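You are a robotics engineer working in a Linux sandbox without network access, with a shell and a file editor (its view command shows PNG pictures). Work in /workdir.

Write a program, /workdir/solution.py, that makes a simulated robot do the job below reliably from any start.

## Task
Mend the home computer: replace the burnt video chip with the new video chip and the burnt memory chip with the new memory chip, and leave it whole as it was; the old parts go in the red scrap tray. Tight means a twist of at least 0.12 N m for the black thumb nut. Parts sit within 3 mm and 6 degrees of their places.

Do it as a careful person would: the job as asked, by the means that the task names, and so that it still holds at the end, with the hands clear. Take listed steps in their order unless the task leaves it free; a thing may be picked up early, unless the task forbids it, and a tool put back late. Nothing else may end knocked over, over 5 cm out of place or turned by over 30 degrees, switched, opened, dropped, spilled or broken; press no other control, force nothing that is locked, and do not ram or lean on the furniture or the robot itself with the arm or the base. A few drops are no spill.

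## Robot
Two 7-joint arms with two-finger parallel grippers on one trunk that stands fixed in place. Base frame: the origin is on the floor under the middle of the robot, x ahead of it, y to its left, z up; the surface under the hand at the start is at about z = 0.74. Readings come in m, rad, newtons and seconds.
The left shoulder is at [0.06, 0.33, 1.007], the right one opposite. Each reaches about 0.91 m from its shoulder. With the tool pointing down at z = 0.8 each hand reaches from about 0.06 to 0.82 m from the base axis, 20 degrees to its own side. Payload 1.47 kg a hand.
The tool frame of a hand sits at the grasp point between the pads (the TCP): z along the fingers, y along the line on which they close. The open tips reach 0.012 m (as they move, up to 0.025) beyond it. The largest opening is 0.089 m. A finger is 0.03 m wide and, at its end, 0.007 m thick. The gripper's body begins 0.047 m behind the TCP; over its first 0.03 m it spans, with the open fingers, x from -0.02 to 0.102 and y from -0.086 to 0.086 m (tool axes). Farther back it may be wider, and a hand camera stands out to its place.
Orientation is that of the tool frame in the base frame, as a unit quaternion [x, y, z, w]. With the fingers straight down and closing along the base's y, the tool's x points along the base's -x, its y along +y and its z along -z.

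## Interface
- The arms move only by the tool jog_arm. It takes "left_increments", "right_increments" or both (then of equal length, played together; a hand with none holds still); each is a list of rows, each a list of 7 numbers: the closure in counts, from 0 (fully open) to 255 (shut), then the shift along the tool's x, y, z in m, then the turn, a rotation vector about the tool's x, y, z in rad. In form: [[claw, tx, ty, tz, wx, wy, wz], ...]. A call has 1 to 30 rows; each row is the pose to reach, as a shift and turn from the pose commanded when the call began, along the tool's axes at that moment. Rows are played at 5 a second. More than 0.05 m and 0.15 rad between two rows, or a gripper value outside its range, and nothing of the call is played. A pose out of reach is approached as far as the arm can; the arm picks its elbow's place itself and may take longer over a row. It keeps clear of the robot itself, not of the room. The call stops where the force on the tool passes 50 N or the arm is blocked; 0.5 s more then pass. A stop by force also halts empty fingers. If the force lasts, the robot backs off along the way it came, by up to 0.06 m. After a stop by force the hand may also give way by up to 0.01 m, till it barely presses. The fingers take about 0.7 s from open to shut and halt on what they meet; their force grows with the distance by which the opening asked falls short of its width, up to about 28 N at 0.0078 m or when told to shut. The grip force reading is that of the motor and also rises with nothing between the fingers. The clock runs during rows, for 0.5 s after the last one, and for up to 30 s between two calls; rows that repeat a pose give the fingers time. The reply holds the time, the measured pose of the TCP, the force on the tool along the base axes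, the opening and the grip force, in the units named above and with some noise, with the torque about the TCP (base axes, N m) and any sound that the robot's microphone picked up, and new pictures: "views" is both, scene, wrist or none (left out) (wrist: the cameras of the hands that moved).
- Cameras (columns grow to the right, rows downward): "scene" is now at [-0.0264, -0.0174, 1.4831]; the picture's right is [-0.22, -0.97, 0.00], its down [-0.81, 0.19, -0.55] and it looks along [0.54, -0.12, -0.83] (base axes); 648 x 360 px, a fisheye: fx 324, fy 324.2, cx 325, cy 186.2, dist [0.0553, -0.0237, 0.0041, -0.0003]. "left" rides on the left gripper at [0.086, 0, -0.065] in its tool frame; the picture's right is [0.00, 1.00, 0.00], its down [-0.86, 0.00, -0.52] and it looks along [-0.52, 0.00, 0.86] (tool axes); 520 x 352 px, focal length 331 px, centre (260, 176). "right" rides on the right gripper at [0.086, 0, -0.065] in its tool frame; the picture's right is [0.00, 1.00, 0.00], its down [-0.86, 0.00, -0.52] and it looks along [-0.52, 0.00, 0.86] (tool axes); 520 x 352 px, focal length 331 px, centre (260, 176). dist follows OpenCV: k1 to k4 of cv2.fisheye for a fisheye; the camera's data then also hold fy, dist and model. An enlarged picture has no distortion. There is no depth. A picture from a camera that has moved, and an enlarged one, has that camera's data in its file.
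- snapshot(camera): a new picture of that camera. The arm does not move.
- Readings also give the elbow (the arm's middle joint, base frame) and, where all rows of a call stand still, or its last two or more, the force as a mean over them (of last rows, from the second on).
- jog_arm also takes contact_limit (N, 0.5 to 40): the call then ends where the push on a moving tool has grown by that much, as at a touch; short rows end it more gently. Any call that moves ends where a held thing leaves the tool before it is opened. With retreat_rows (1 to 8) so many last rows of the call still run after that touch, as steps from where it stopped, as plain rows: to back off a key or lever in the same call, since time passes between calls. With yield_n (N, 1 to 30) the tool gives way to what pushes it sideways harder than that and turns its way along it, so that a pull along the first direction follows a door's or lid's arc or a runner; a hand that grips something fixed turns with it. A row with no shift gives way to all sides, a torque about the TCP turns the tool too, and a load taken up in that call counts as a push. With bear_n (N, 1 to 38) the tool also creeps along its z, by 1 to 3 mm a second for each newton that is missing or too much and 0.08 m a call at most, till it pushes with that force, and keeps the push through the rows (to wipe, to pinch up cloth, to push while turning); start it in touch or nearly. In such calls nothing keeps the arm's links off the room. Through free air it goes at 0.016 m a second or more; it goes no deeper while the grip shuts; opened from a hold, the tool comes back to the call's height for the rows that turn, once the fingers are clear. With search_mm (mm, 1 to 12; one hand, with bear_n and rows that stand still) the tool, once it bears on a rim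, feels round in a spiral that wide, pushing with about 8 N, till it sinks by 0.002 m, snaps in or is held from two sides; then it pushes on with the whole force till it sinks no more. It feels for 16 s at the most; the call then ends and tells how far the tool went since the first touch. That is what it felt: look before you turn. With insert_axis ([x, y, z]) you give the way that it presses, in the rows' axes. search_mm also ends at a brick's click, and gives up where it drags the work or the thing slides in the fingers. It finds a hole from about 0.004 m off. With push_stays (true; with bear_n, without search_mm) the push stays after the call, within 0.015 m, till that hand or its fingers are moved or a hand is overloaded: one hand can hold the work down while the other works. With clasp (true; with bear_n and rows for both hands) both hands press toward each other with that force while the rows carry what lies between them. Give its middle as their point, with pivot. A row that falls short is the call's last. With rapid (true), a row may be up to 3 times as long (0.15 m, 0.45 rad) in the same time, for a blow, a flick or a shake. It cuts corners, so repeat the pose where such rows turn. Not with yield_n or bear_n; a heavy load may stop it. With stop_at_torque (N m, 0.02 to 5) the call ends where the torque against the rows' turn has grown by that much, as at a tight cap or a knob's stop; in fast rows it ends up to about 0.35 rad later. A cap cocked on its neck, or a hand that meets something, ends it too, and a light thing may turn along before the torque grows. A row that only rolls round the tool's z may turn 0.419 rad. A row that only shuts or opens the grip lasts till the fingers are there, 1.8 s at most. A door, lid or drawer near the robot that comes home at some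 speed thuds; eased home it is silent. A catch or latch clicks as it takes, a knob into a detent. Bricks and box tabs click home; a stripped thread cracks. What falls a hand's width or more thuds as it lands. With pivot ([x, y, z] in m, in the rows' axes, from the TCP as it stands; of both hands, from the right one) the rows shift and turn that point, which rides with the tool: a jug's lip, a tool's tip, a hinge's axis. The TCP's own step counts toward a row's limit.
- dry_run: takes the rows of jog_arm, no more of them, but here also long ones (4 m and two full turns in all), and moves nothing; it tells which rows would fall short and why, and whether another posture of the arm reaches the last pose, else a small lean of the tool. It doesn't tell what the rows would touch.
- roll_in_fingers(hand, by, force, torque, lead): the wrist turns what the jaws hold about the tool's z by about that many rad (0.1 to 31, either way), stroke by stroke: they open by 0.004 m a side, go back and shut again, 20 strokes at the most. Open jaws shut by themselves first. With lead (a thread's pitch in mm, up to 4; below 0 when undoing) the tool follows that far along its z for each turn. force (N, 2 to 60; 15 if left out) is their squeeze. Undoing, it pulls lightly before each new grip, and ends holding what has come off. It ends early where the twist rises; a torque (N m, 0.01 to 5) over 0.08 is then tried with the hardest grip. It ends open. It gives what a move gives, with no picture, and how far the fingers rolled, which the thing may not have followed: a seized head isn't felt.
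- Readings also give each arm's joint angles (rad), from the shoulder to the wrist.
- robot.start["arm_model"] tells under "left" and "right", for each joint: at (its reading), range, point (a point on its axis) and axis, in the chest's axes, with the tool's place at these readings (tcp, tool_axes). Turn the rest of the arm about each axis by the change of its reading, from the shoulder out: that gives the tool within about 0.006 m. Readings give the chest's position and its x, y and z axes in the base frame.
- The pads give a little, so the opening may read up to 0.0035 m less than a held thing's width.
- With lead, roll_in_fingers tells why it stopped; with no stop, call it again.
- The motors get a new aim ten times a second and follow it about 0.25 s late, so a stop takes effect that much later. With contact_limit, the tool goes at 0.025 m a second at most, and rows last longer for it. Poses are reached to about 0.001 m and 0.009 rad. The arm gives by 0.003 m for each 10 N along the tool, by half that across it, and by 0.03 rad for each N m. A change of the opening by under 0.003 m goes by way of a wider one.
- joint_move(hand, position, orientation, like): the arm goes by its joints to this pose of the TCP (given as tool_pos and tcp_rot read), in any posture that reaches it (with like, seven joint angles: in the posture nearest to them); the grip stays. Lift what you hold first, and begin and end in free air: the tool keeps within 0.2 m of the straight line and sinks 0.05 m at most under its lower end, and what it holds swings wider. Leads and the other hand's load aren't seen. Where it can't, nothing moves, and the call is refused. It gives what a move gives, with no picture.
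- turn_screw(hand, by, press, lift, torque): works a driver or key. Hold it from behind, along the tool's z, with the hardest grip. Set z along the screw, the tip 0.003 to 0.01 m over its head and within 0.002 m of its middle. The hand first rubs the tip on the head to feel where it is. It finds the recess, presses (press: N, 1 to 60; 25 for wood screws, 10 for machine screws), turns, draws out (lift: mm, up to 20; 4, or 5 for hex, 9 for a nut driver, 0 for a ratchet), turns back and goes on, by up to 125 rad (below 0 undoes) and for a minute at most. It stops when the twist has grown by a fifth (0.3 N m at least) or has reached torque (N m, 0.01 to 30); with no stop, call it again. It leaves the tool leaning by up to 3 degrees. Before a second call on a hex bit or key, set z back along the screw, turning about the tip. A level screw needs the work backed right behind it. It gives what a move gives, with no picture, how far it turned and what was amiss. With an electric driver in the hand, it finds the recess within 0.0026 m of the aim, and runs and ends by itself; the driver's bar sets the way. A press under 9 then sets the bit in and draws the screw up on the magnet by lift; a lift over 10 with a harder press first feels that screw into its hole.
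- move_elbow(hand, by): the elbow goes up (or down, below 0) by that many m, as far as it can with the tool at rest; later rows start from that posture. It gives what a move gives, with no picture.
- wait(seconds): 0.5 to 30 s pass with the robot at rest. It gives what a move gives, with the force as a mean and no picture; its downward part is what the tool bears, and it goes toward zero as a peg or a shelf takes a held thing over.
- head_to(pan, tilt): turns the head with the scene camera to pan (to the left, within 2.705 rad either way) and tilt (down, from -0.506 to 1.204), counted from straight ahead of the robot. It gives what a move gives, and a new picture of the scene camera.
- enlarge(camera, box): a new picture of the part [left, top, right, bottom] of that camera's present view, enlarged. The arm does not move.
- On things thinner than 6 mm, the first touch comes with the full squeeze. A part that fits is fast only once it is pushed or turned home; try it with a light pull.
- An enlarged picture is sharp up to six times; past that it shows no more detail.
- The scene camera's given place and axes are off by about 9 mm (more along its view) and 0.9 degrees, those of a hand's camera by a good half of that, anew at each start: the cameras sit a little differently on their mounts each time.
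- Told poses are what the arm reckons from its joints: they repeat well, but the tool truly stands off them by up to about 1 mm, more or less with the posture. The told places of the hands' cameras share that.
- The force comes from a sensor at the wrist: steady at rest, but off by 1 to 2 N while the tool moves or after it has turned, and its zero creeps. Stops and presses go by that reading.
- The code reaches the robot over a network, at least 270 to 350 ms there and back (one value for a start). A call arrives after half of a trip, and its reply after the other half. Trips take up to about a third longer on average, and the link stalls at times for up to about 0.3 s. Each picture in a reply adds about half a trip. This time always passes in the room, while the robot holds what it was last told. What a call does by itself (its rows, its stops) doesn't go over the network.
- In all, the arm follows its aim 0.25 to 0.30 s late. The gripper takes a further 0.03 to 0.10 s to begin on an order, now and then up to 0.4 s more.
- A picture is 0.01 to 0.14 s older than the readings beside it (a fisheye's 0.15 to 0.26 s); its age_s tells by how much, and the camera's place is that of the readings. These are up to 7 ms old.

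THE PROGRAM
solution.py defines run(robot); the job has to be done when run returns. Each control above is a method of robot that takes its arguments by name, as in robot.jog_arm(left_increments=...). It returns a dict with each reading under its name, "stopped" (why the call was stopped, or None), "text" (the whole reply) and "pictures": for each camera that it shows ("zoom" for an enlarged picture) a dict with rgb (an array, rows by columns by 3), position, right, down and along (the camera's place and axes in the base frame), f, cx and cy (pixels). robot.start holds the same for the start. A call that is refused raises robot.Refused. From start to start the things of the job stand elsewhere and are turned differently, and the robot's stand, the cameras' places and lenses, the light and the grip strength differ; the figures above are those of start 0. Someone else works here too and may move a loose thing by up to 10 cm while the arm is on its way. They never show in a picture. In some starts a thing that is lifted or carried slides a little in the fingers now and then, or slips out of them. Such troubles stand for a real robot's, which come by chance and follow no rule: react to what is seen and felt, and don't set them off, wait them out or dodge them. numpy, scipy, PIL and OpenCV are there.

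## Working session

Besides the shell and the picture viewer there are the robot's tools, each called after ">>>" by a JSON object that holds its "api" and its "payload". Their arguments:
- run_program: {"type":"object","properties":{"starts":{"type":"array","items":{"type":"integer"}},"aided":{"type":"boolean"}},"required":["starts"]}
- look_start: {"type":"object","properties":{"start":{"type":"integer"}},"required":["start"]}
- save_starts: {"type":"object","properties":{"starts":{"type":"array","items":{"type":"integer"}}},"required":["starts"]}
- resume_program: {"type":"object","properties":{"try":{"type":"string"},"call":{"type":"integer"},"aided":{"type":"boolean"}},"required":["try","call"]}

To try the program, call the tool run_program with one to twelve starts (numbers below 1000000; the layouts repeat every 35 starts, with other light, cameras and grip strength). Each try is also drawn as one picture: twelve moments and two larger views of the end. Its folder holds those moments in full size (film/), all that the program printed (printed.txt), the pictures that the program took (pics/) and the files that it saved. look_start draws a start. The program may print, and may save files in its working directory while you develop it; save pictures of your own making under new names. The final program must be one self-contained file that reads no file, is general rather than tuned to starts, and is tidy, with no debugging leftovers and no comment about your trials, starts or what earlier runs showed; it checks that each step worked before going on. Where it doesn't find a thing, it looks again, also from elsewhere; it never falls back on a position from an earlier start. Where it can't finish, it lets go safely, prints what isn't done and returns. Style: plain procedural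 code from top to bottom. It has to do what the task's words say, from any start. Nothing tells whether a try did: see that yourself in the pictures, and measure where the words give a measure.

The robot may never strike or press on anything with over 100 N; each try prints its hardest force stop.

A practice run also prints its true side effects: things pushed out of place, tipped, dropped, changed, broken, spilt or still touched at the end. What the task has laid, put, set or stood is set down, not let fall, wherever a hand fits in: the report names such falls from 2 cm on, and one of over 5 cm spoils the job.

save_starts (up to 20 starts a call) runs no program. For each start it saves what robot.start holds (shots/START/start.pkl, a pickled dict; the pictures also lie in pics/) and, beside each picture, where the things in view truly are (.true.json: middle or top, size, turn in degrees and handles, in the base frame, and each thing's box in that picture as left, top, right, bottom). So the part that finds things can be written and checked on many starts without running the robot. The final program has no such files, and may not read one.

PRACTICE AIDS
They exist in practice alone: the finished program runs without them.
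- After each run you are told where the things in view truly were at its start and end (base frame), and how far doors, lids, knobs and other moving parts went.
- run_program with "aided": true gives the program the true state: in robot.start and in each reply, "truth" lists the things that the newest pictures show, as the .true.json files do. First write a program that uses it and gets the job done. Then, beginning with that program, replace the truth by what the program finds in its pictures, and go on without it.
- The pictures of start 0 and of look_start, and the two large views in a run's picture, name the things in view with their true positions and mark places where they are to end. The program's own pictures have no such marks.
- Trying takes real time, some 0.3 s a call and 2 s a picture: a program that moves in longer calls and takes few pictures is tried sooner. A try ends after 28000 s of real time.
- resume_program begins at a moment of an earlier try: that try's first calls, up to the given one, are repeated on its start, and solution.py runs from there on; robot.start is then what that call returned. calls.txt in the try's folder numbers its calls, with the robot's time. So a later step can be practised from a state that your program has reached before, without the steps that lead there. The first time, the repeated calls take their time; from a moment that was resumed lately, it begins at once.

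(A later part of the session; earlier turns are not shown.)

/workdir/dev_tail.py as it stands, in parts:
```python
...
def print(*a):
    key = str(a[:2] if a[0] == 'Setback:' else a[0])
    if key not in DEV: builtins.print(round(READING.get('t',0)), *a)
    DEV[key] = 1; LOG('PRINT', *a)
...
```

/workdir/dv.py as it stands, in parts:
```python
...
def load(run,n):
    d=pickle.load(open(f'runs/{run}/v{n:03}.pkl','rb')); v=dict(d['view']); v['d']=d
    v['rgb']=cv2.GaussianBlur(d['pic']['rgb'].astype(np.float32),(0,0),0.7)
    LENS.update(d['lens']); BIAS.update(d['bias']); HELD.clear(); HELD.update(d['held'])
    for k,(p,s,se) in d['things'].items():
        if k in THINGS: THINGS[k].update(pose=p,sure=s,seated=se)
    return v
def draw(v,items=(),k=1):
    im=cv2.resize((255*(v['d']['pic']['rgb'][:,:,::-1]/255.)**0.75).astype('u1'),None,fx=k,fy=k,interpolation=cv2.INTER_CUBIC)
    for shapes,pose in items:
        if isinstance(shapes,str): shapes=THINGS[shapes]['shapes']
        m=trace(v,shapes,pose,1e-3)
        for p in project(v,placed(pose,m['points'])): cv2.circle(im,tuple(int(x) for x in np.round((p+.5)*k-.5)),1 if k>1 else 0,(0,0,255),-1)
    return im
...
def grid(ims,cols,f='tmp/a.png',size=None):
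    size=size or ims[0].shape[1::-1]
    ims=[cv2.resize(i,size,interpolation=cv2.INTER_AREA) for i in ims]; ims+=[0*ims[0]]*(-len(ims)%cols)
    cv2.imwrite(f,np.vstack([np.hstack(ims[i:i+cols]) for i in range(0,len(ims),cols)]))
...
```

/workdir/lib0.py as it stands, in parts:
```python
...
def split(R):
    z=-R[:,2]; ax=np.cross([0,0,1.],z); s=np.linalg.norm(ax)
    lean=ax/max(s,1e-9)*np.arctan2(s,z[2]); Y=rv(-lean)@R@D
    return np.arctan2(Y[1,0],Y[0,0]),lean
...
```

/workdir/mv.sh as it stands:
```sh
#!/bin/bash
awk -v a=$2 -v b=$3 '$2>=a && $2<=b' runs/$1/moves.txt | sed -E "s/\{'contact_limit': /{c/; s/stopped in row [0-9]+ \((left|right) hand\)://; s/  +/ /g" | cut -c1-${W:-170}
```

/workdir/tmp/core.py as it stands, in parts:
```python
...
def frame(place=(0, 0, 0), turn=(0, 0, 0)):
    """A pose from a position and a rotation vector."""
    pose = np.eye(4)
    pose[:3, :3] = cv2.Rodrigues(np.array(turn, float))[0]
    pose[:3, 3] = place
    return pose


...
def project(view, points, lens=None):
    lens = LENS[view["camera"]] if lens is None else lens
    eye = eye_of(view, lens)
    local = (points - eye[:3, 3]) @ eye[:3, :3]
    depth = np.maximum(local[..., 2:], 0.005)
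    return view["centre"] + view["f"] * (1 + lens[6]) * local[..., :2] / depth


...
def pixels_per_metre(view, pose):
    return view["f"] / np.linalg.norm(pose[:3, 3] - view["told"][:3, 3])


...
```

>>> {"api": "run_program", "payload": {"starts": [1,7,13,16,18,22,26,27,28,29,30,31], "aided": true}}

```text
start 1: the program ran to its end; ended at 804 s after 417 calls; force stops 0; side effects: pc video old was dropped, not set down; picture: runs/017_start1/film.png
truly, at the start (base frame, m): tin shield middle [0.665, 0.068, 0.777], turned -90.0 degrees; new video chip middle [0.501, 0.001, 0.745], turned -175.0 degrees; new memory chip middle [0.735, 0.258, 0.745], turned -81.0 degrees; sound chip middle [0.627, -0.046, 0.758], turned -90.0 degrees; system chip middle [0.663, -0.046, 0.758], turned -90.0 degrees; black thumb nut middle [0.713, 0.13, 0.791], turned -90.0 degrees; black thumb nut middle [0.713, 0.006, 0.791], turned -90.0 degrees; black thumb nut middle [0.617, 0.006, 0.791], turned -90.0 degrees; scrap top [0.824, -0.019, 0.744], turned 15.0 degrees; control panel middle [0.69, -0.235, 0.753], turned 0.0 degrees; panel rest middle [0.69, -0.235, 0.746], turned 0.0 degrees
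truly, at the end (base frame, m): tin shield middle [0.455, -0.14, 0.764], turned -90.0 degrees; new video chip middle [0.502, 0.008, 0.745], turned 125.0 degrees; processor chip middle [0.666, 0.072, 0.758], turned -90.0 degrees; new memory chip middle [0.67, 0.125, 0.757], turned -167.0 degrees; sound chip middle [0.627, -0.046, 0.758], turned -90.0 degrees; system chip middle [0.663, -0.046, 0.758], turned -90.0 degrees; heat sink middle [0.524, 0.067, 0.749], turned -30.0 degrees; clock board middle [0.458, 0.095, 0.747], turned -117.0 degrees; black thumb nut middle [0.605, 0.232, 0.749], turned 51.0 degrees; black thumb nut middle [0.413, 0.072, 0.749], turned 79.0 degrees; black thumb nut middle [0.641, -0.116, 0.749], turned -161.0 degrees; scrap top [0.824, -0.019, 0.744], turned 15.0 degrees; red scrap tray middle [0.824, -0.019, 0.751], turned 15.0 degrees; arcade stick case middle [0.665, -0.48, 0.771], turned -90.0 degrees; control panel middle [0.69, -0.235, 0.753], turned 0.0 degrees; encoder board middle [0.825, -0.455, 0.745], turned -90.0 degrees

start 7: the program ran to its end; ended at 867 s after 432 calls; force stops 0; side effects: pc video old was dropped, not set down; pc memory old was dropped, not set down; picture: runs/017_start7/film.png
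truly, at the start (base frame, m): tin shield middle [0.665, 0.018, 0.777], turned -90.0 degrees; new video chip middle [0.789, 0.132, 0.745], turned 32.0 degrees; new memory chip middle [0.6, 0.15, 0.745], turned 76.0 degrees; sound chip middle [0.627, -0.096, 0.758], turned -90.0 degrees; system chip middle [0.663, -0.096, 0.758], turned -90.0 degrees; black thumb nut middle [0.713, 0.08, 0.791], turned -90.0 degrees; black thumb nut middle [0.713, -0.044, 0.791], turned -90.0 degrees; black thumb nut middle [0.617, -0.044, 0.791], turned -90.0 degrees; scrap top [0.84, -0.085, 0.744], turned -90.0 degrees
truly, at the end (base frame, m): tin shield middle [0.456, 0.018, 0.764], turned -90.0 degrees; new video chip middle [0.698, 0.039, 0.762], turned -135.0 degrees; processor chip middle [0.666, 0.022, 0.758], turned -90.0 degrees; new memory chip middle [0.602, 0.141, 0.745], turned 40.0 degrees; sound chip middle [0.627, -0.096, 0.758], turned -90.0 degrees; system chip middle [0.663, -0.096, 0.758], turned -90.0 degrees; clock board middle [0.5, -0.096, 0.747], turned -155.0 degrees; black thumb nut middle [0.458, -0.046, 0.78], turned -163.0 degrees; black thumb nut middle [0.428, -0.119, 0.749], turned 180.0 degrees; scrap top [0.84, -0.085, 0.744], turned -90.0 degrees; arcade stick case middle [0.665, -0.53, 0.771], turned -90.0 degrees; chip pad middle [0.84, 0.055, 0.744], turned -90.0 degrees; red scrap tray middle [0.84, -0.085, 0.751], turned -90.0 degrees; encoder board middle [0.825, -0.505, 0.745], turned -90.0 degrees; lever unit middle [0.825, -0.405, 0.781], turned -90.0 degrees; control panel middle [0.69, -0.285, 0.753], turned 0.0 degrees

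start 13: the program ran to its end; ended at 880 s after 436 calls; force stops 0; side effects: none; picture: runs/017_start13/film.png
truly, at the start (base frame, m): tin shield middle [0.615, 0.018, 0.777], turned -90.0 degrees; new video chip middle [0.709, 0.185, 0.745], turned -149.0 degrees; new memory chip middle [0.83, 0.082, 0.751], turned 12.0 degrees; sound chip middle [0.577, -0.096, 0.758], turned -90.0 degrees; system chip middle [0.613, -0.096, 0.758], turned -90.0 degrees; black thumb nut middle [0.663, 0.08, 0.791], turned -90.0 degrees; black thumb nut middle [0.663, -0.044, 0.791], turned -90.0 degrees; black thumb nut middle [0.567, -0.044, 0.791], turned -90.0 degrees; scrap top [0.784, -0.069, 0.744], turned 38.0 degrees; control panel middle [0.64, -0.285, 0.753], turned 0.0 degrees; panel rest middle [0.64, -0.285, 0.746], turned 0.0 degrees
truly, at the end (base frame, m): tin shield middle [0.375, 0.017, 0.764], turned -90.0 degrees; new video chip middle [0.718, 0.142, 0.745], turned -125.0 degrees; processor chip middle [0.616, 0.022, 0.758], turned -90.0 degrees; new memory chip middle [0.719, 0.085, 0.745], turned -72.0 degrees; sound chip middle [0.577, -0.096, 0.758], turned -90.0 degrees; heat sink middle [0.491, 0.149, 0.751], turned -93.0 degrees; clock board middle [0.515, -0.021, 0.757], turned 155.0 degrees; black thumb nut middle [0.655, 0.197, 0.748], turned -168.0 degrees; burnt video chip middle [0.635, 0.0, 0.76], turned 87.0 degrees; burnt memory chip middle [0.576, 0.012, 0.762], turned -118.0 degrees; scrap top [0.784, -0.069, 0.744], turned 38.0 degrees; chip pad middle [0.79, 0.109, 0.744], turned -96.0 degrees; red scrap tray middle [0.784, -0.069, 0.751], turned 38.0 degrees; arcade stick case middle [0.615, -0.53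, 0.771], turned -90.0 degrees; home computer leaflet middle [0.984, -0.028, 0.873], turned -89.0 degrees; thumb nut middle [0.775, -0.585, 0.748], turned 90.0 degrees
750 Setback: the burnt memory chip slipped out of the fingers

start 16: the program ran to its end; ended at 903 s after 433 calls; force stops 0; side effects: none; picture: runs/017_start16/film.png
truly, at the start (base frame, m): tin shield middle [0.665, -0.032, 0.777], turned -90.0 degrees; new video chip middle [0.741, 0.084, 0.745], turned 152.0 degrees; new memory chip middle [0.534, 0.039, 0.745], turned -134.0 degrees; sound chip middle [0.627, -0.146, 0.758], turned -90.0 degrees; system chip middle [0.663, -0.146, 0.758], turned -90.0 degrees; black thumb nut middle [0.713, 0.03, 0.791], turned -90.0 degrees; black thumb nut middle [0.713, -0.094, 0.791], turned -90.0 degrees; black thumb nut middle [0.617, -0.094, 0.791], turned -90.0 degrees; scrap top [0.857, -0.113, 0.744], turned -16.0 degrees; control panel middle [0.69, -0.335, 0.753], turned 0.0 degrees; panel rest middle [0.69, -0.335, 0.746], turned 0.0 degrees
truly, at the end (base frame, m): tin shield middle [0.455, -0.18, 0.764], turned -90.0 degrees; new video chip middle [0.762, 0.099, 0.745], turned 101.0 degrees; processor chip middle [0.666, -0.028, 0.758], turned -90.0 degrees; new memory chip middle [0.607, 0.002, 0.757], turned -76.0 degrees; heat sink middle [0.681, -0.034, 0.766], turned -89.0 degrees; clock board middle [0.554, -0.007, 0.747], turned -95.0 degrees; black thumb nut middle [0.863, 0.009, 0.757], turned -116.0 degrees; black thumb nut middle [0.415, -0.187, 0.78], turned 91.0 degrees; black thumb nut middle [0.517, -0.07, 0.748], turned 133.0 degrees; burnt memory chip middle [0.63, -0.026, 0.758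], turned -90.0 degrees; scrap top [0.857, -0.113, 0.744], turned -16.0 degrees; chip pad middle [0.84, 0.005, 0.744], turned -90.0 degrees; yellow cloth middle [0.663, 0.505, 0.76], its own corners [[0.559, 0.548, 0.75], [0.601, 0.466, 0.741], [0.716, 0.416, 0.741], [0.685, 0.573, 0.742]], 23% lying open; red scrap tray middle [0.857, -0.113, 0.751], turned -16.0 degrees; folded black t-shirt middle [0.492, 0.791, 0.775], turned -89.0 degrees; folded black t-shirt middle [0.502, 0.795, 0.754], turned -91.0 degrees
835 Setback: the burnt memory chip does not come free

start 18: the program ran to its end; ended at 821 s after 442 calls; force stops 0; side effects: none; picture: runs/017_start18/film.png
truly, at the start (base frame, m): tin shield middle [0.615, 0.118, 0.777], turned -90.0 degrees; new video chip middle [0.714, 0.177, 0.745], turned 69.0 degrees; new memory chip middle [0.715, 0.017, 0.745], turned -106.0 degrees; sound chip middle [0.577, 0.004, 0.758], turned -90.0 degrees; system chip middle [0.613, 0.004, 0.758], turned -90.0 degrees; black thumb nut middle [0.663, 0.18, 0.791], turned -90.0 degrees; black thumb nut middle [0.663, 0.056, 0.791], turned -90.0 degrees; black thumb nut middle [0.567, 0.056, 0.791], turned -90.0 degrees; scrap top [0.79, 0.015, 0.744], turned -90.0 degrees; control panel middle [0.64, -0.185, 0.753], turned 0.0 degrees; panel rest middle [0.64, -0.185, 0.746], turned 0.0 degrees; arcade stick case middle [0.615, -0.43, 0.771], turned -90.0 degrees
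truly, at the end (base frame, m): tin shield middle [0.405, -0.075, 0.764], turned -90.0 degrees; new video chip middle [0.653, 0.142, 0.762], turned -55.0 degrees; processor chip middle [0.616, 0.122, 0.758], turned -90.0 degrees; new memory chip middle [0.708, 0.045, 0.745], turned 89.0 degrees; sound chip middle [0.577, 0.004, 0.758], turned -90.0 degrees; system chip middle [0.613, 0.004, 0.758], turned -90.0 degrees; heat sink middle [0.449, 0.123, 0.749], turned 135.0 degrees; clock board middle [0.557, 0.148, 0.764], turned -88.0 degrees; black thumb nut middle [0.489, 0.222, 0.749], turned -80.0 degrees; black thumb nut middle [0.39, 0.054, 0.748], turned 46.0 degrees; scrap top [0.79, 0.015, 0.744], turned -90.0 degrees; red scrap tray middle [0.79, 0.015, 0.751], turned -90.0 degrees; chip pad middle [0.79, 0.155, 0.744], turned -90.0 degrees; control panel middle [0.64, -0.185, 0.753], turned 0.0 degrees; panel rest middle [0.64, -0.185, 0.746], turned 0.0 degrees; arcade stick case middle [0.615, -0.43, 0.771], turned -90.0 degrees
466 Setback: the shield slipped out of the fingers
738 Setback: the burnt memory chip does not come free

start 22: the program ran to its end; ended at 725 s after 361 calls; force stops 0; side effects: none; picture: runs/017_start22/film.png
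truly, at the start (base frame, m): tin shield middle [0.665, 0.118, 0.777], turned -90.0 degrees; new video chip middle [0.723, 0.272, 0.745], turned -19.0 degrees; new memory chip middle [0.817, 0.257, 0.745], turned 161.0 degrees; sound chip middle [0.627, 0.004, 0.758], turned -90.0 degrees; system chip middle [0.663, 0.004, 0.758], turned -90.0 degrees; black thumb nut middle [0.713, 0.18, 0.791], turned -90.0 degrees; black thumb nut middle [0.617, 0.056, 0.791], turned -90.0 degrees; scrap top [0.84, 0.015, 0.744], turned -90.0 degrees; control panel middle [0.69, -0.185, 0.753], turned 0.0 degrees; panel rest middle [0.69, -0.185, 0.746], turned 0.0 degrees
truly, at the end (base frame, m): tin shield middle [0.454, 0.103, 0.764], turned -90.0 degrees; processor chip middle [0.666, 0.122, 0.758], turned -90.0 degrees; sound chip middle [0.627, 0.004, 0.758], turned -90.0 degrees; system chip middle [0.663, 0.004, 0.758], turned -90.0 degrees; heat sink middle [0.723, 0.143, 0.763], turned -97.0 degrees; clock board middle [0.615, 0.178, 0.766], turned -115.0 degrees; black thumb nut middle [0.491, 0.035, 0.779], turned -99.0 degrees; black thumb nut middle [0.562, -0.025, 0.749], turned -100.0 degrees; burnt video chip middle [0.701, 0.122, 0.758], turned -90.0 degrees; scrap top [0.84, 0.015, 0.744], turned -90.0 degrees; yellow cloth middle [0.663, 0.655, 0.76], its own corners [[0.559, 0.698, 0.75], [0.601, 0.616, 0.741], [0.716, 0.566, 0.741], [0.685, 0.723, 0.742]], 23% lying open; arcade stick case middle [0.665, -0.43, 0.771], turned -90.0 degrees; thumb nut middle [0.825, -0.54, 0.748], turned 90.0 degrees; thumb nut middle [0.825, -0.485, 0.748], turned 90.0 degrees; encoder board middle [0.825, -0.405, 0.745], turned -90.0 degrees; ball top middle [0.885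, -0.53, 0.756], turned 90.0 degrees
550 Setback: the burnt video chip does not come free
583 Setback: the new video chip slipped out of the fingers

start 26: the program ran to its end; ended at 760 s after 394 calls; force stops 0; side effects: pc video old was dropped, not set down; pc memory old was dropped, not set down; picture: runs/017_start26/film.png
truly, at the start (base frame, m): tin shield middle [0.565, -0.082, 0.777], turned -90.0 degrees; new video chip middle [0.631, 0.087, 0.745], turned 130.0 degrees; new memory chip middle [0.51, 0.098, 0.745], turned -134.0 degrees; sound chip middle [0.527, -0.196, 0.758], turned -90.0 degrees; system chip middle [0.563, -0.196, 0.758], turned -90.0 degrees; black thumb nut middle [0.613, -0.02, 0.791], turned -90.0 degrees; black thumb nut middle [0.613, -0.144, 0.791], turned -90.0 degrees; black thumb nut middle [0.517, -0.144, 0.791], turned -90.0 degrees; scrap top [0.74, -0.185, 0.744], turned -90.0 degrees; control panel middle [0.59, -0.385, 0.753], turned 0.0 degrees; panel rest middle [0.59, -0.385, 0.746], turned 0.0 degrees; red scrap tray middle [0.74, -0.185, 0.751], turned -90.0 degrees; dust washer middle [0.76, -0.425, 0.751], turned 90.0 degrees; washer stand middle [0.76, -0.425, 0.747], turned 90.0 degrees; lever unit middle [0.725, -0.505, 0.781], turned -90.0 degrees; chip pad middle [0.74, -0.045, 0.744], turned -90.0 degrees
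truly, at the end (base frame, m): tin shield middle [0.387, 0.157, 0.764], turned -90.0 degrees; new video chip middle [0.707, 0.114, 0.745], turned 152.0 degrees; processor chip middle [0.566, -0.078, 0.758], turned -90.0 degrees; new memory chip middle [0.571, -0.017, 0.757], turned -23.0 degrees; sound chip middle [0.527, -0.196, 0.758], turned -90.0 degrees; system chip middle [0.563, -0.196, 0.758], turned -90.0 degrees; heat sink middle [0.448, -0.188, 0.749], turned -75.0 degrees; clock board middle [0.403, -0.033, 0.747], turned -39.0 degrees; black thumb nut middle [0.609, 0.065, 0.748], turned 154.0 degrees; black thumb nut middle [0.354, 0.132, 0.78], turned -26.0 degrees; black thumb nut middle [0.464, -0.122, 0.748], turned -138.0 degrees; burnt video chip middle [0.684, -0.1, 0.745], turned -108.0 degrees; yellow cloth middle [0.563, 0.455, 0.76], its own corners [[0.459, 0.498, 0.75], [0.501, 0.416, 0.741], [0.616, 0.366, 0.741], [0.585, 0.523, 0.742]], 23% lying open; red scrap tray middle [0.74, -0.185, 0.751], turned -90.0 degrees; sticker box middle [0.715, 0.66, 0.755], turned -95.0 degrees; stall tray middle [0.455, 0.745, 0.754], turned -90.0 degrees
537 Setback: the burnt video chip slipped out of the fingers

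start 27: the program ran to its end; ended at 890 s after 469 calls; force stops 0; side effects: none; picture: runs/017_start27/film.png
truly, at the start (base frame, m): tin shield middle [0.565, 0.018, 0.777], turned -90.0 degrees; new video chip middle [0.775, 0.159, 0.745], turned -71.0 degrees; new memory chip middle [0.414, -0.076, 0.745], turned -164.0 degrees; sound chip middle [0.527, -0.096, 0.758], turned -90.0 degrees; system chip middle [0.563, -0.096, 0.758], turned -90.0 degrees; black thumb nut middle [0.613, 0.08, 0.791], turned -90.0 degrees; black thumb nut middle [0.613, -0.044, 0.791], turned -90.0 degrees; black thumb nut middle [0.517, -0.044, 0.791], turned -90.0 degrees; scrap top [0.749, -0.072, 0.744], turned 94.0 degrees; control panel middle [0.59, -0.285, 0.753], turned 0.0 degrees; panel rest middle [0.59, -0.285, 0.746], turned 0.0 degrees; chip pad middle [0.74, 0.055, 0.744], turned -90.0 degrees
truly, at the end (base frame, m): tin shield middle [0.52, 0.255, 0.764], turned -90.0 degrees; new video chip middle [0.71, 0.074, 0.753], turned -106.0 degrees; processor chip middle [0.566, 0.022, 0.758], turned -90.0 degrees; new memory chip middle [0.499, 0.0, 0.757], turned -90.0 degrees; sound chip middle [0.527, -0.096, 0.758], turned -90.0 degrees; system chip middle [0.563, -0.096, 0.758], turned -90.0 degrees; heat sink middle [0.438, 0.063, 0.749], turned -173.0 degrees; clock board middle [0.364, 0.009, 0.747], turned -117.0 degrees; black thumb nut middle [0.451, 0.023, 0.748], turned 112.0 degrees; black thumb nut middle [0.471, -0.047, 0.749], turned -106.0 degrees; burnt video chip middle [0.581, 0.009, 0.76], turned -91.0 degrees; yellow cloth middle [0.563, 0.555, 0.76], its own corners [[0.459, 0.598, 0.75], [0.501, 0.516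, 0.741], [0.616, 0.466, 0.741], [0.585, 0.623, 0.742]], 23% lying open; chip pad middle [0.742, 0.055, 0.744], turned -92.0 degrees; control panel middle [0.59, -0.285, 0.753], turned 0.0 degrees; sticker box middle [0.715, 0.76, 0.755], turned -95.0 degrees; stall tray middle [0.455, 0.845, 0.754], turned -90.0 degrees

start 28: the program ran to its end; ended at 846 s after 428 calls; force stops 0; side effects: pc memory old was dropped, not set down; picture: runs/017_start28/film.png
truly, at the start (base frame, m): tin shield middle [0.665, 0.068, 0.777], turned -90.0 degrees; new video chip middle [0.798, 0.199, 0.745], turned 144.0 degrees; new memory chip middle [0.804, 0.306, 0.745], turned 67.0 degrees; sound chip middle [0.627, -0.046, 0.758], turned -90.0 degrees; system chip middle [0.663, -0.046, 0.758], turned -90.0 degrees; black thumb nut middle [0.713, 0.13, 0.791], turned -90.0 degrees; black thumb nut middle [0.713, 0.006, 0.791], turned -90.0 degrees; black thumb nut middle [0.617, 0.006, 0.791], turned -90.0 degrees; scrap top [0.858, -0.023, 0.744], turned 74.0 degrees
truly, at the end (base frame, m): tin shield middle [0.589, 0.318, 0.764], turned -90.0 degrees; new video chip middle [0.728, 0.205, 0.745], turned 82.0 degrees; processor chip middle [0.666, 0.072, 0.758], turned -90.0 degrees; sound chip middle [0.627, -0.046, 0.758], turned -90.0 degrees; system chip middle [0.663, -0.046, 0.758], turned -90.0 degrees; heat sink middle [0.682, 0.237, 0.749], turned -153.0 degrees; clock board middle [0.559, 0.071, 0.747], turned -93.0 degrees; black thumb nut middle [0.465, 0.011, 0.749], turned -127.0 degrees; black thumb nut middle [0.451, -0.103, 0.748], turned 13.0 degrees; burnt video chip middle [0.811, 0.01, 0.748], turned -110.0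 degrees; burnt memory chip middle [0.716, 0.078, 0.76], turned 120.0 degrees; scrap top [0.858, -0.023, 0.744], turned 74.0 degrees; yellow cloth middle [0.663, 0.605, 0.76], its own corners [[0.559, 0.648, 0.75], [0.602, 0.566, 0.741], [0.716, 0.516, 0.741], [0.685, 0.672, 0.742]], 23% lying open; arcade stick case middle [0.665, -0.48, 0.771], turned -90.0 degrees; thumb nut middle [0.825, -0.59, 0.748], turned 90.0 degrees; thumb nut middle [0.825, -0.535, 0.748], turned 90.0 degrees

start 29: the program ran to its end; ended at 756 s after 402 calls; force stops 0; side effects: pc memory is still touched; picture: runs/017_start29/film.png
truly, at the start (base frame, m): tin shield middle [0.615, 0.118, 0.777], turned -90.0 degrees; new video chip middle [0.477, 0.156, 0.745], turned -63.0 degrees; new memory chip middle [0.701, 0.28, 0.745], turned -17.0 degrees; sound chip middle [0.577, 0.004, 0.758], turned -90.0 degrees; system chip middle [0.613, 0.004, 0.758], turned -90.0 degrees; black thumb nut middle [0.663, 0.18, 0.791], turned -90.0 degrees; black thumb nut middle [0.663, 0.056, 0.791], turned -90.0 degrees; black thumb nut middle [0.567, 0.056, 0.791], turned -90.0 degrees; scrap top [0.777, 0.011, 0.744], turned -34.0 degrees; control panel middle [0.64, -0.185, 0.753], turned 0.0 degrees; panel rest middle [0.64, -0.185, 0.746], turned 0.0 degrees; chip pad middle [0.79, 0.155, 0.744], turned -90.0 degrees; yellow cloth middle [0.613, 0.655, 0.76], its own corners [[0.509, 0.698, 0.75], [0.551, 0.616, 0.741], [0.666, 0.566, 0.741], [0.635, 0.723, 0.742]], 23% lying open; arcade stick case middle [0.615, -0.43, 0.771], turned -90.0 degrees
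truly, at the end (base frame, m): tin shield middle [0.403, 0.03, 0.764], turned -90.0 degrees; new video chip middle [0.636, 0.131, 0.76], turned -87.0 degrees; processor chip middle [0.616, 0.122, 0.758], turned -90.0 degrees; new memory chip middle [0.705, 0.285, 0.745], turned -13.0 degrees; sound chip middle [0.577, 0.004, 0.758], turned -90.0 degrees; system chip middle [0.613, 0.004, 0.758], turned -90.0 degrees; heat sink middle [0.616, 0.234, 0.751], turned -105.0 degrees; clock board middle [0.584, 0.28, 0.755], turned -89.0 degrees; black thumb nut middle [0.418, -0.022, 0.78], turned -5.0 degrees; black thumb nut middle [0.554, 0.085, 0.76], turned -153.0 degrees; scrap top [0.777, 0.011, 0.744], turned -34.0 degrees; chip pad middle [0.79, 0.155, 0.744], turned -90.0 degrees; arcade stick case middle [0.615, -0.43, 0.771], turned -90.0 degrees; red scrap tray middle [0.777, 0.011, 0.751], turned -34.0 degrees; thumb nut middle [0.775, -0.54, 0.748], turned 90.0 degrees; ball top middle [0.835, -0.53, 0.756], turned 90.0 degrees
756 Setback: the fingers missed the new memory chip

start 30: the program ran to its end; ended at 743 s after 367 calls; force stops 0; side effects: none; picture: runs/017_start30/film.png
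truly, at the start (base frame, m): tin shield middle [0.615, 0.068, 0.777], turned -90.0 degrees; new video chip middle [0.573, 0.238, 0.745], turned -82.0 degrees; new memory chip middle [0.637, 0.278, 0.745], turned -158.0 degrees; sound chip middle [0.577, -0.046, 0.758], turned -90.0 degrees; system chip middle [0.613, -0.046, 0.758], turned -90.0 degrees; black thumb nut middle [0.663, 0.13, 0.791], turned -90.0 degrees; black thumb nut middle [0.663, 0.006, 0.791], turned -90.0 degrees; black thumb nut middle [0.567, 0.006, 0.791], turned -90.0 degrees; scrap top [0.79, -0.035, 0.744], turned -90.0 degrees; yellow cloth middle [0.613, 0.605, 0.76], its own corners [[0.509, 0.648, 0.75], [0.551, 0.566, 0.741], [0.666, 0.516, 0.741], [0.635, 0.673, 0.742]], 23% lying open; control panel middle [0.64, -0.235, 0.753], turned 0.0 degrees; panel rest middle [0.64, -0.235, 0.746], turned 0.0 degrees; chip pad middle [0.79, 0.105, 0.744], turned -90.0 degrees
truly, at the end (base frame, m): tin shield middle [0.375, 0.068, 0.764], turned -90.0 degrees; new video chip middle [0.68, 0.236, 0.745], turned 74.0 degrees; new memory chip middle [0.637, 0.224, 0.745], turned -33.0 degrees; sound chip middle [0.577, -0.046, 0.758], turned -90.0 degrees; system chip middle [0.613, -0.046, 0.758], turned -90.0 degrees; heat sink middle [0.618, 0.069, 0.773], turned 141.0 degrees; clock board middle [0.536, 0.044, 0.761], turned -147.0 degrees; black thumb nut middle [0.834, 0.176, 0.749], turned 164.0 degrees; black thumb nut middle [0.492, 0.046, 0.749], turned 111.0 degrees; black thumb nut middle [0.509, -0.003, 0.748], turned 112.0 degrees; scrap top [0.79, -0.035, 0.744], turned -90.0 degrees; chip pad middle [0.79, 0.105, 0.744], turned -90.0 degrees; arcade stick case middle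 [0.615, -0.48, 0.771], turned -90.0 degrees; red scrap tray middle [0.79, -0.035, 0.751], turned -90.0 degrees; thumb nut middle [0.775, -0.59, 0.748], turned 90.0 degrees; thumb nut middle [0.775, -0.535, 0.748], turned 90.0 degrees
565 Setback: the burnt video chip does not come free
678 Setback: the fingers met something on their way to the burnt memory chip

start 31: the program ran to its end; ended at 806 s after 413 calls; force stops 0; side effects: none; picture: runs/017_start31/film.png
truly, at the start (base frame, m): tin shield middle [0.565, 0.018, 0.777], turned -90.0 degrees; new video chip middle [0.784, 0.012, 0.745], turned -147.0 degrees; new memory chip middle [0.57, 0.178, 0.745], turned -64.0 degrees; sound chip middle [0.527, -0.096, 0.758], turned -90.0 degrees; system chip middle [0.563, -0.096, 0.758], turned -90.0 degrees; black thumb nut middle [0.613, 0.08, 0.791], turned -90.0 degrees; black thumb nut middle [0.613, -0.044, 0.791], turned -90.0 degrees; black thumb nut middle [0.517, -0.044, 0.791], turned -90.0 degrees; scrap top [0.74, -0.085, 0.744], turned -90.0 degrees; control panel middle [0.59, -0.285, 0.753], turned 0.0 degrees; panel rest middle [0.59, -0.285, 0.746], turned 0.0 degrees; lever unit middle [0.725, -0.405, 0.781], turned -90.0 degrees; dust washer middle [0.76, -0.325, 0.751], turned 90.0 degrees; washer stand middle [0.76, -0.325, 0.747], turned 90.0 degrees; arcade stick case middle [0.565, -0.53, 0.771], turned -90.0 degrees; encoder board middle [0.725, -0.505, 0.745], turned -90.0 degrees
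truly, at the end (base frame, m): tin shield middle [0.325, 0.003, 0.764], turned -90.0 degrees; new video chip middle [0.799, 0.01, 0.745], turned -173.0 degrees; processor chip middle [0.566, 0.022, 0.758], turned -90.0 degrees; new memory chip middle [0.445, 0.12, 0.745], turned -42.0 degrees; sound chip middle [0.527, -0.096, 0.758], turned -90.0 degrees; system chip middle [0.563, -0.096, 0.758], turned -90.0 degrees; heat sink middle [0.465, 0.14, 0.749], turned -137.0 degrees; clock board middle [0.497, -0.009, 0.767], turned -129.0 degrees; black thumb nut middle [0.462, -0.038, 0.748], turned -89.0 degrees; black thumb nut middle [0.44, -0.038, 0.749], turned -131.0 degrees; burnt video chip middle [0.683, -0.067, 0.745], turned -96.0 degrees; burnt memory chip middle [0.53, 0.024, 0.758], turned -90.0 degrees; scrap top [0.74, -0.085, 0.744], turned -90.0 degrees; yellow cloth middle [0.563, 0.555, 0.76], its own corners [[0.459, 0.598, 0.75], [0.502, 0.516, 0.741], [0.616, 0.466, 0.741], [0.585, 0.622, 0.742]], 23% lying open; chip pad middle [0.74, 0.055, 0.744], turned -90.0 degrees; red scrap tray middle [0.74, -0.085, 0.751], turned -90.0 degrees
770 Setback: the burnt memory chip does not come free
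805 Setback: the new memory chip slipped out of the fingers
```

```bash
cd /workdir && for a in "13 738 751" "22 572 584" "26 524 538" "31 794 806" "29 750 757" "18 455 467"; do set -- $a; echo == $1; W=175 ./mv.sh 017_start$1 $2 $3 | sed -E 's/ Mz [-0-9.]+//; s/ j( [-0-9.]+){7}//; s/; the commanded.*//'; done; echo; W=175 ./mv.sh 016_start2 542 549 | sed -E 's/ Mz [-0-9.]+//; s/ j( [-0-9.]+){7}//'
```

```text
== 13
368 738.2 r 1 180 {c5} (579.5 24.9 783.1 y90.1 t-0.3) F [-0.1, 0.0, 0.2] op 0.0265 0.0 
369 739.2 r 1 180 (580.7 25.0 783.5 y90.1 t-0.3) F [-0.1, 0.0, -0.1] op 0.0265 0.1 
370 740.3 r 1 180 (580.2 24.8 782.4 y90.2 t-0.5) F [0.2, 0.1, 0.0] op 0.0265 0.1 
371 741.3 r 1 180 (580.1 24.5 783.4 y90.2 t-0.3) F [0.2, 0.4, 0.0] op 0.0265 0.1 
372 742.6 r 1 255 (580.0 24.4 783.7 y90.2 t-0.2) F [0.0, 0.5, 0.5] op 0.014 27.9 
373 744.1 r 1 255 {c20} (579.3 24.6 799.4 y90.2 t-0.2) F [-0.7, 0.2, -0.1] op 0.014 27.8 heard: pop
374 745.3 r 2 255 (579.2 24.3 837.6 y90.2 t-0.2) F [0.3, -0.3, -0.4] op 0.014 28.0 
375 746.9 r 7 255 (613.4 8.0 842.1 y73.7 t-0.2) F [0.3, -1.5, 0.4] op 0.0 22.7 the held thing left the tool
377 750.0 r 1 241 (612.1 11.4 842.5 y74.2 t-0.3) F [0.0, -0.2, 0.2] op 0.0039 0.0 
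== 22
261 572.8 l 1 255 (723.4 271.5 771.6 y-18.8 t-0.1) F [0.2, 0.1, 1.0] op 0.0139 28.2 
262 574.3 l 1 255 {c20} (722.9 271.0 787.5 y-18.8 t-0.1) F [0.1, -0.1, 0.3] op 0.0139 27.4 
263 575.6 l 2 255 (723.0 271.3 826.8 y-18.9 t-0.1) F [-0.5, 0.1, -0.1] op 0.0139 27.6 
264 577.3 l 4 255 (722.4 267.6 850.4 y-50.7 t-0.2) F [-0.5, -0.1, -0.2] op 0.0139 27.9 
265 580.2 l 7 255 (722.8 268.1 860.8 y-70.2 t-46.8) F [-0.7, -0.5, -0.5] op 0.0 20.4 heard: thud | the held thing left the tool; the co
267 583.3 l 1 241 (722.9 267.9 861.0 y-70.2 t-46.8) F [-0.7, -0.4, -0.5] op 0.0041 0.0 
== 26
237 524.0 r 1 180 (601.4 -77.2 784.1 y90.4 t-0.2) F [-0.1, -0.1, 0.0] op 0.0255 0.0 
238 525.2 r 1 180 (600.6 -78.2 782.7 y89.8 t-0.3) F [0.2, -0.3, 0.1] op 0.0255 0.0 
239 526.3 r 1 180 (600.7 -77.1 782.6 y90.4 t-0.2) F [0.0, -0.1, 0.1] op 0.0255 0.0 
240 527.6 r 1 255 (601.1 -76.8 783.7 y90.3 t-0.2) F [-2.4, -0.3, 2.7] op 0.0141 28.1 
241 529.1 r 1 255 {c20} (601.1 -77.3 798.8 y90.3 t-0.2) F [-0.2, 0.0, -0.2] op 0.0141 27.6 heard: pop
242 530.4 r 2 255 (601.0 -77.2 825.0 y90.3 t-0.2) F [-0.2, 0.1, -0.1] op 0.0141 28.4 
243 531.7 r 2 255 (635.0 -103.0 849.8 y88.9 t-0.3) F [0.0, 0.3, -0.1] op 0.0141 28.2 
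244 533.7 r 3 255 (634.7 -104.0 860.1 y89.4 t-20.7) F [-0.5, -0.1, -0.1] op 0.0 22.8 heard: thud | the held thing left the tool; the c
246 536.8 r 1 241 (634.8 -104.0 860.2 y89.4 t-20.6) F [-0.7, 0.0, -0.2] op 0.0039 0.1 
== 31
405 794.0 r 1 180 (569.4 178.0 770.0 y116.7 t-0.1) F [0.1, 0.3, 0.3] op 0.0255 0.0 
406 795.2 r 1 180 (570.6 179.0 769.9 y116.1 t-0.2) F [0.1, 0.3, -0.3] op 0.0255 0.1 
407 796.2 r 1 180 (570.2 177.5 770.0 y116.7 t-0.4) F [-0.3, 0.0, -0.3] op 0.0255 0.0 
408 797.7 r 1 255 (570.1 177.7 770.7 y116.7 t-0.4) F [0.2, 0.5, 0.6] op 0.0141 27.6 
409 799.2 r 1 255 {c20} (569.8 177.8 786.1 y116.7 t-0.4) F [0.1, 0.2, -0.1] op 0.0141 27.8 
410 800.4 r 2 255 (570.3 177.3 825.9 y116.7 t-0.8) F [0.1, -0.1, -0.1] op 0.0141 27.7 
411 802.4 r 4 255 (548.8 91.3 850.7 y122.1 t-0.5) F [0.0, 0.1, 0.0] op 0.0 23.0 the held thing left the tool
413 805.4 r 1 241 (548.7 91.6 850.6 y122.1 t-0.5) F [0.0, -0.1, -0.1] op 0.004 0.1 
== 29
398 750.9 l 1 180 (701.2 279.3 771.1 y-17.0 t-0.2) F [0.0, 0.0, 0.2] op 0.0257 0.1 
399 751.9 l 1 180 (701.2 280.4 769.7 y-16.4 t-0.2) F [0.2, -0.1, 0.4] op 0.0257 0.0 
400 753.0 l 1 180 (701.2 279.6 770.8 y-16.4 t-0.5) F [0.0, -0.2, 0.5] op 0.0257 0.0 
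401 754.3 l 1 255 (701.1 279.1 772.6 y-16.6 t-0.3) F [0.7, 0.1, 3.5] op 0.0 22.3 
402 755.5 l 1 180 (701.7 278.6 772.6 y-16.4 t-0.5) F [-0.1, -0.5, 3.7] op 0.0261 0.1 
== 18
196 455.4 l 1 215 (614.0 118.0 811.1 y-90.3 t-0.3) F [-0.2, 0.2, 0.1] op 0.014 0.1 
197 456.4 l 1 215 (615.1 117.9 811.3 y-90.3 t-0.4) F [-0.3, 0.2, 0.1] op 0.014 0.1 
198 457.4 l 1 215 (615.2 117.9 811.3 y-89.8 t-0.4) F [-0.4, 0.1, 0.0] op 0.014 0.1 
199 458.7 l 1 255 (615.2 118.0 811.2 y-89.8 t-0.4) F [-0.1, 0.1, 0.1] op 0.004 26.4 
200 460.1 l 1 255 {c20} (614.8 117.8 827.5 y-89.8 t-0.5) F [0.0, 0.1, -1.4] op 0.004 25.7 
201 461.5 l 2 255 (614.8 118.5 867.3 y-89.7 t-0.3) F [-0.3, -0.1, -0.8] op 0.0032 1.8 
202 462.6 l 10 255 (615.3 129.0 866.1 y-89.7 t-0.1) F [0.4, 1.6, 0.2] op 0.0 21.0 the held thing left the tool
204 465.6 l 1 241 (614.5 125.3 866.4 y-89.9 t-0.4) F [0.3, -0.2, -0.1] op 0.004 0.1 

231 543.4 l 1 80 {c5} (832.8 102.6 773.2 y-27.9 t-24.1) F [0.4, -0.1, 0.1] op 0.0608 0.0 
232 544.5 l 1 80 (833.1 101.5 774.6 y-27.9 t-24.1) F [0.1, -0.3, -0.1] op 0.0608 0.0 
233 546.2 l 1 255 (833.8 101.2 777.9 y-28.3 t-24.2) F [-1.1, 1.2, 4.4] op 0.0 21.4 
234 548.0 l 1 80 (833.6 101.3 777.7 y-28.3 t-24.1) F [0.3, 0.0, -0.3] op 0.0608 0.0 
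```

```bash
cd /workdir && grep -h "CASE lost\|CASE far" runs/017_*/log.txt | cut -c1-200; cat > tmp/cases.py <<'E'
exec(open('dv.py').read())
CASES=[]
for f in sorted(glob.glob('runs/017_*/c*.pkl')):
    c=pickle.load(open(f,'rb')); c['run']=f.split('/')[1]; CASES.append(c)
CASES.sort(key=lambda c:(c['name'].split()[-1],c['truth'].get('tilt',0)))
def crop(c,k=0,items=(),size=150,r=0.04):
    v=load(c['run'],c['first']+k); p=project(v,np.array(c['truth']['centre'])); im=draw(v,items,2)
    s=2*r*pixels_per_metre(v,frame(c['truth']['centre']))
    M=np.array([[size/2/s,0,size/2-p[0]*2*size/2/s],[0,size/2/s,size/2-p[1]*2*size/2/s]])
    return cv2.warpAffine(cv2.GaussianBlur(im,(0,0),max(0.3,s/size*0.7)),M,(size,size))
E
cat > tmp/z.py <<'E'
exec(open('tmp/cases.py').read())
ims=[]
for i,c in enumerate(CASES):
    im=crop(c,r=0.05 if 'clock' in c['name'] else 0.1 if 'shield' in c['name'] else 0.032); cv2.putText(im,'%d t%s'%(i,c['truth'].get('tilt')),(2,12),0,0.45,(0,255,255),1); ims.append(im)
print(len(CASES),[ (c['name'].split()[-1][0],int(1000*np.hypot(*(np.array(c['truth']['centre'][:2])-c['at'][:2,3])))) for c in CASES if np.hypot(*(np.array(c['truth']['centre'][:2])-c['at'][:2,3]))>0.04])
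grid(ims,12)
E
python3 tmp/z.py
```

```text
 226.8  CASE far left nut 18 (699.7 140.5 834.0 y-145.6 t13.1) {'name': 'black thumb nut', 'centre': [0.605, 0.232, 0.749], 'size': [0.02, 0.02, 0.016], 'yaw': 51.0, 'tilt': 90, 'foot_top_z': [0.736, 
 343.6  CASE far right nut 24 (499.1 -73.3 835.2 y-98.6 t37.7) {'name': 'black thumb nut', 'centre': [0.413, 0.072, 0.749], 'size': [0.02, 0.02, 0.016], 'yaw': 79.0, 'tilt': 90, 'foot_top_z': [0.736, 
 225.7  CASE far left nut 18 (656.4 106.8 822.3 y-111.0 t0.3) {'name': 'black thumb nut', 'centre': [0.655, 0.197, 0.748], 'size': [0.02, 0.02, 0.016], 'yaw': -168.0, 'tilt': 180, 'foot_top_z': [0.74,
 337.4  CASE far right nut 24 (490.1 -42.5 821.3 y-85.2 t0.1) {'name': 'black thumb nut', 'centre': [0.49, -0.045, 0.748], 'size': [0.02, 0.02, 0.016], 'yaw': -83.0, 'tilt': 0, 'foot_top_z': [0.74, 0.
 248.6  CASE far left nut 18 (717.2 28.2 839.0 y-147.4 t42.0) {'name': 'black thumb nut', 'centre': [0.863, 0.009, 0.757], 'size': [0.02, 0.02, 0.016], 'yaw': -116.0, 'tilt': 90, 'foot_top_z': [0.744,
 368.7  CASE far right nut 24 (611.8 -73.2 842.0 y149.0 t49.2) {'name': 'black thumb nut', 'centre': [0.625, -0.038, 0.793], 'size': [0.02, 0.02, 0.016], 'yaw': 91.0, 'tilt': 90, 'foot_top_z': [0.78, 
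 214.2  CASE far left nut 18 (662.9 224.1 822.5 y-54.1 t0.2) {'name': 'black thumb nut', 'centre': [0.663, 0.225, 0.748], 'size': [0.02, 0.02, 0.016], 'yaw': -167.0, 'tilt': 0, 'foot_top_z': [0.74, 0.
 335.0  CASE far right nut 24 (559.9 73.1 838.9 y-28.7 t36.0) {'name': 'black thumb nut', 'centre': [0.489, 0.222, 0.749], 'size': [0.02, 0.02, 0.016], 'yaw': -80.0, 'tilt': 90, 'foot_top_z': [0.736, 
 227.7  CASE far left nut 18 (675.7 238.4 822.3 y-49.0 t0.2) {'name': 'black thumb nut', 'centre': [0.676, 0.238, 0.748], 'size': [0.02, 0.02, 0.016], 'yaw': -113.0, 'tilt': 0, 'foot_top_z': [0.74, 0.
 342.2  CASE far right nut 24 (672.1 48.5 833.9 y-108.4 t19.4) {'name': 'black thumb nut', 'centre': [0.702, 0.051, 0.791], 'size': [0.02, 0.02, 0.016], 'yaw': -99.0, 'tilt': 180, 'foot_top_z': [0.783
 653.1  CASE lost burnt memory chip
 722.9  CASE lost new memory chip
 219.4  CASE far left nut 18 (610.9 15.3 833.4 y105.5 t15.1) {'name': 'black thumb nut', 'centre': [0.61, 0.065, 0.748], 'size': [0.02, 0.02, 0.016], 'yaw': 157.0, 'tilt': 180, 'foot_top_z': [0.74, 0.
 326.6  CASE far right nut 24 (526.0 -130.9 822.6 y147.0 t0.6) {'name': 'black thumb nut', 'centre': [0.536, -0.122, 0.793], 'size': [0.02, 0.02, 0.016], 'yaw': -26.0, 'tilt': 90, 'foot_top_z': [0.78,
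 238.3  CASE far left nut 19 (615.5 133.9 837.9 y-47.1 t31.5) {'name': 'black thumb nut', 'centre': [0.607, 0.172, 0.749], 'size': [0.02, 0.02, 0.016], 'yaw': -52.0, 'tilt': 90, 'foot_top_z': [0.736, 
 354.5  CASE far right nut 25 (427.8 0.3 832.4 y-137.1 t3.4) {'name': 'black thumb nut', 'centre': [0.451, 0.023, 0.748], 'size': [0.02, 0.02, 0.016], 'yaw': 112.0, 'tilt': 180, 'foot_top_z': [0.74, 0
 227.4  CASE far left nut 18 (679.9 231.9 837.7 y-51.8 t32.9) {'name': 'black thumb nut', 'centre': [0.712, 0.333, 0.749], 'size': [0.02, 0.02, 0.016], 'yaw': -88.0, 'tilt': 90, 'foot_top_z': [0.736, 
 347.2  CASE far right nut 24 (625.1 4.2 838.9 y-47.5 t38.5) {'name': 'black thumb nut', 'centre': [0.465, 0.011, 0.749], 'size': [0.02, 0.02, 0.016], 'yaw': -127.0, 'tilt': 57, 'foot_top_z': [0.734, 
 843.2  CASE lost new memory chip
 220.3  CASE far left nut 18 (660.1 231.3 836.9 y-57.7 t32.3) {'name': 'black thumb nut', 'centre': [0.597, 0.23, 0.749], 'size': [0.02, 0.02, 0.016], 'yaw': 146.0, 'tilt': 90, 'foot_top_z': [0.736, 0
 334.2  CASE far right nut 24 (585.0 62.0 835.0 y-138.5 t23.9) {'name': 'black thumb nut', 'centre': [0.629, 0.066, 0.793], 'size': [0.02, 0.02, 0.016], 'yaw': -5.0, 'tilt': 90, 'foot_top_z': [0.78, 0
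 229.5  CASE far left nut 18 (710.9 231.0 840.5 y-131.5 t44.1) {'name': 'black thumb nut', 'centre': [0.834, 0.176, 0.749], 'size': [0.02, 0.02, 0.016], 'yaw': 164.0, 'tilt': 90, 'foot_top_z': [0.736,
 348.7  CASE far right nut 24 (496.5 -10.4 840.7 y-113.1 t43.4) {'name': 'black thumb nut', 'centre': [0.493, 0.046, 0.749], 'size': [0.02, 0.02, 0.016], 'yaw': 112.0, 'tilt': 90, 'foot_top_z': [0.736
 220.4  CASE far left nut 18 (627.9 94.4 834.4 y-105.7 t25.3) {'name': 'black thumb nut', 'centre': [0.779, 0.151, 0.749], 'size': [0.02, 0.02, 0.016], 'yaw': 87.0, 'tilt': 90, 'foot_top_z': [0.736, 0
 338.2  CASE far right nut 24 (431.5 -44.8 821.7 y-78.9 t0.5) {'name': 'black thumb nut', 'centre': [0.461, -0.038, 0.748], 'size': [0.02, 0.02, 0.016], 'yaw': -87.0, 'tilt': 180, 'foot_top_z': [0.74,
 238.1  CASE far left nut 18 (712.5 98.4 823.3 y-117.1 t0.2) {'name': 'black thumb nut', 'centre': [0.697, 0.124, 0.749], 'size': [0.02, 0.02, 0.016], 'yaw': 177.0, 'tilt': 90, 'foot_top_z': [0.736, 0
 359.5  CASE far right nut 24 (664.5 -30.5 837.2 y74.0 t32.8) {'name': 'black thumb nut', 'centre': [0.667, -0.045, 0.793], 'size': [0.02, 0.02, 0.016], 'yaw': -163.0, 'tilt': 90, 'foot_top_z': [0.78,
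95 [('b', 78), ('b', 40), ('b', 50), ('b', 74), ('c', 40), ('c', 53), ('c', 74), ('c', 58), ('c', 45), ('c', 50), ('c', 85), ('c', 92), ('c', 90), ('c', 84), ('c', 73), ('c', 100), ('c', 50), ('n', 160), ('n', 131), ('n', 168), ('n', 107), ('n', 85), ('n', 147), ('n', 164), ('n', 72), ('n', 43), ('n', 106), ('n', 63), ('n', 44), ('n', 134), ('n', 56), ('n', 161), ('n', 178), ('n', 90), ('n', 100), ('n', 49), ('n', 145), ('s', 102), ('s', 40), ('s', 62), ('s', 97), ('s', 48), ('s', 81), ('s', 79)]
```

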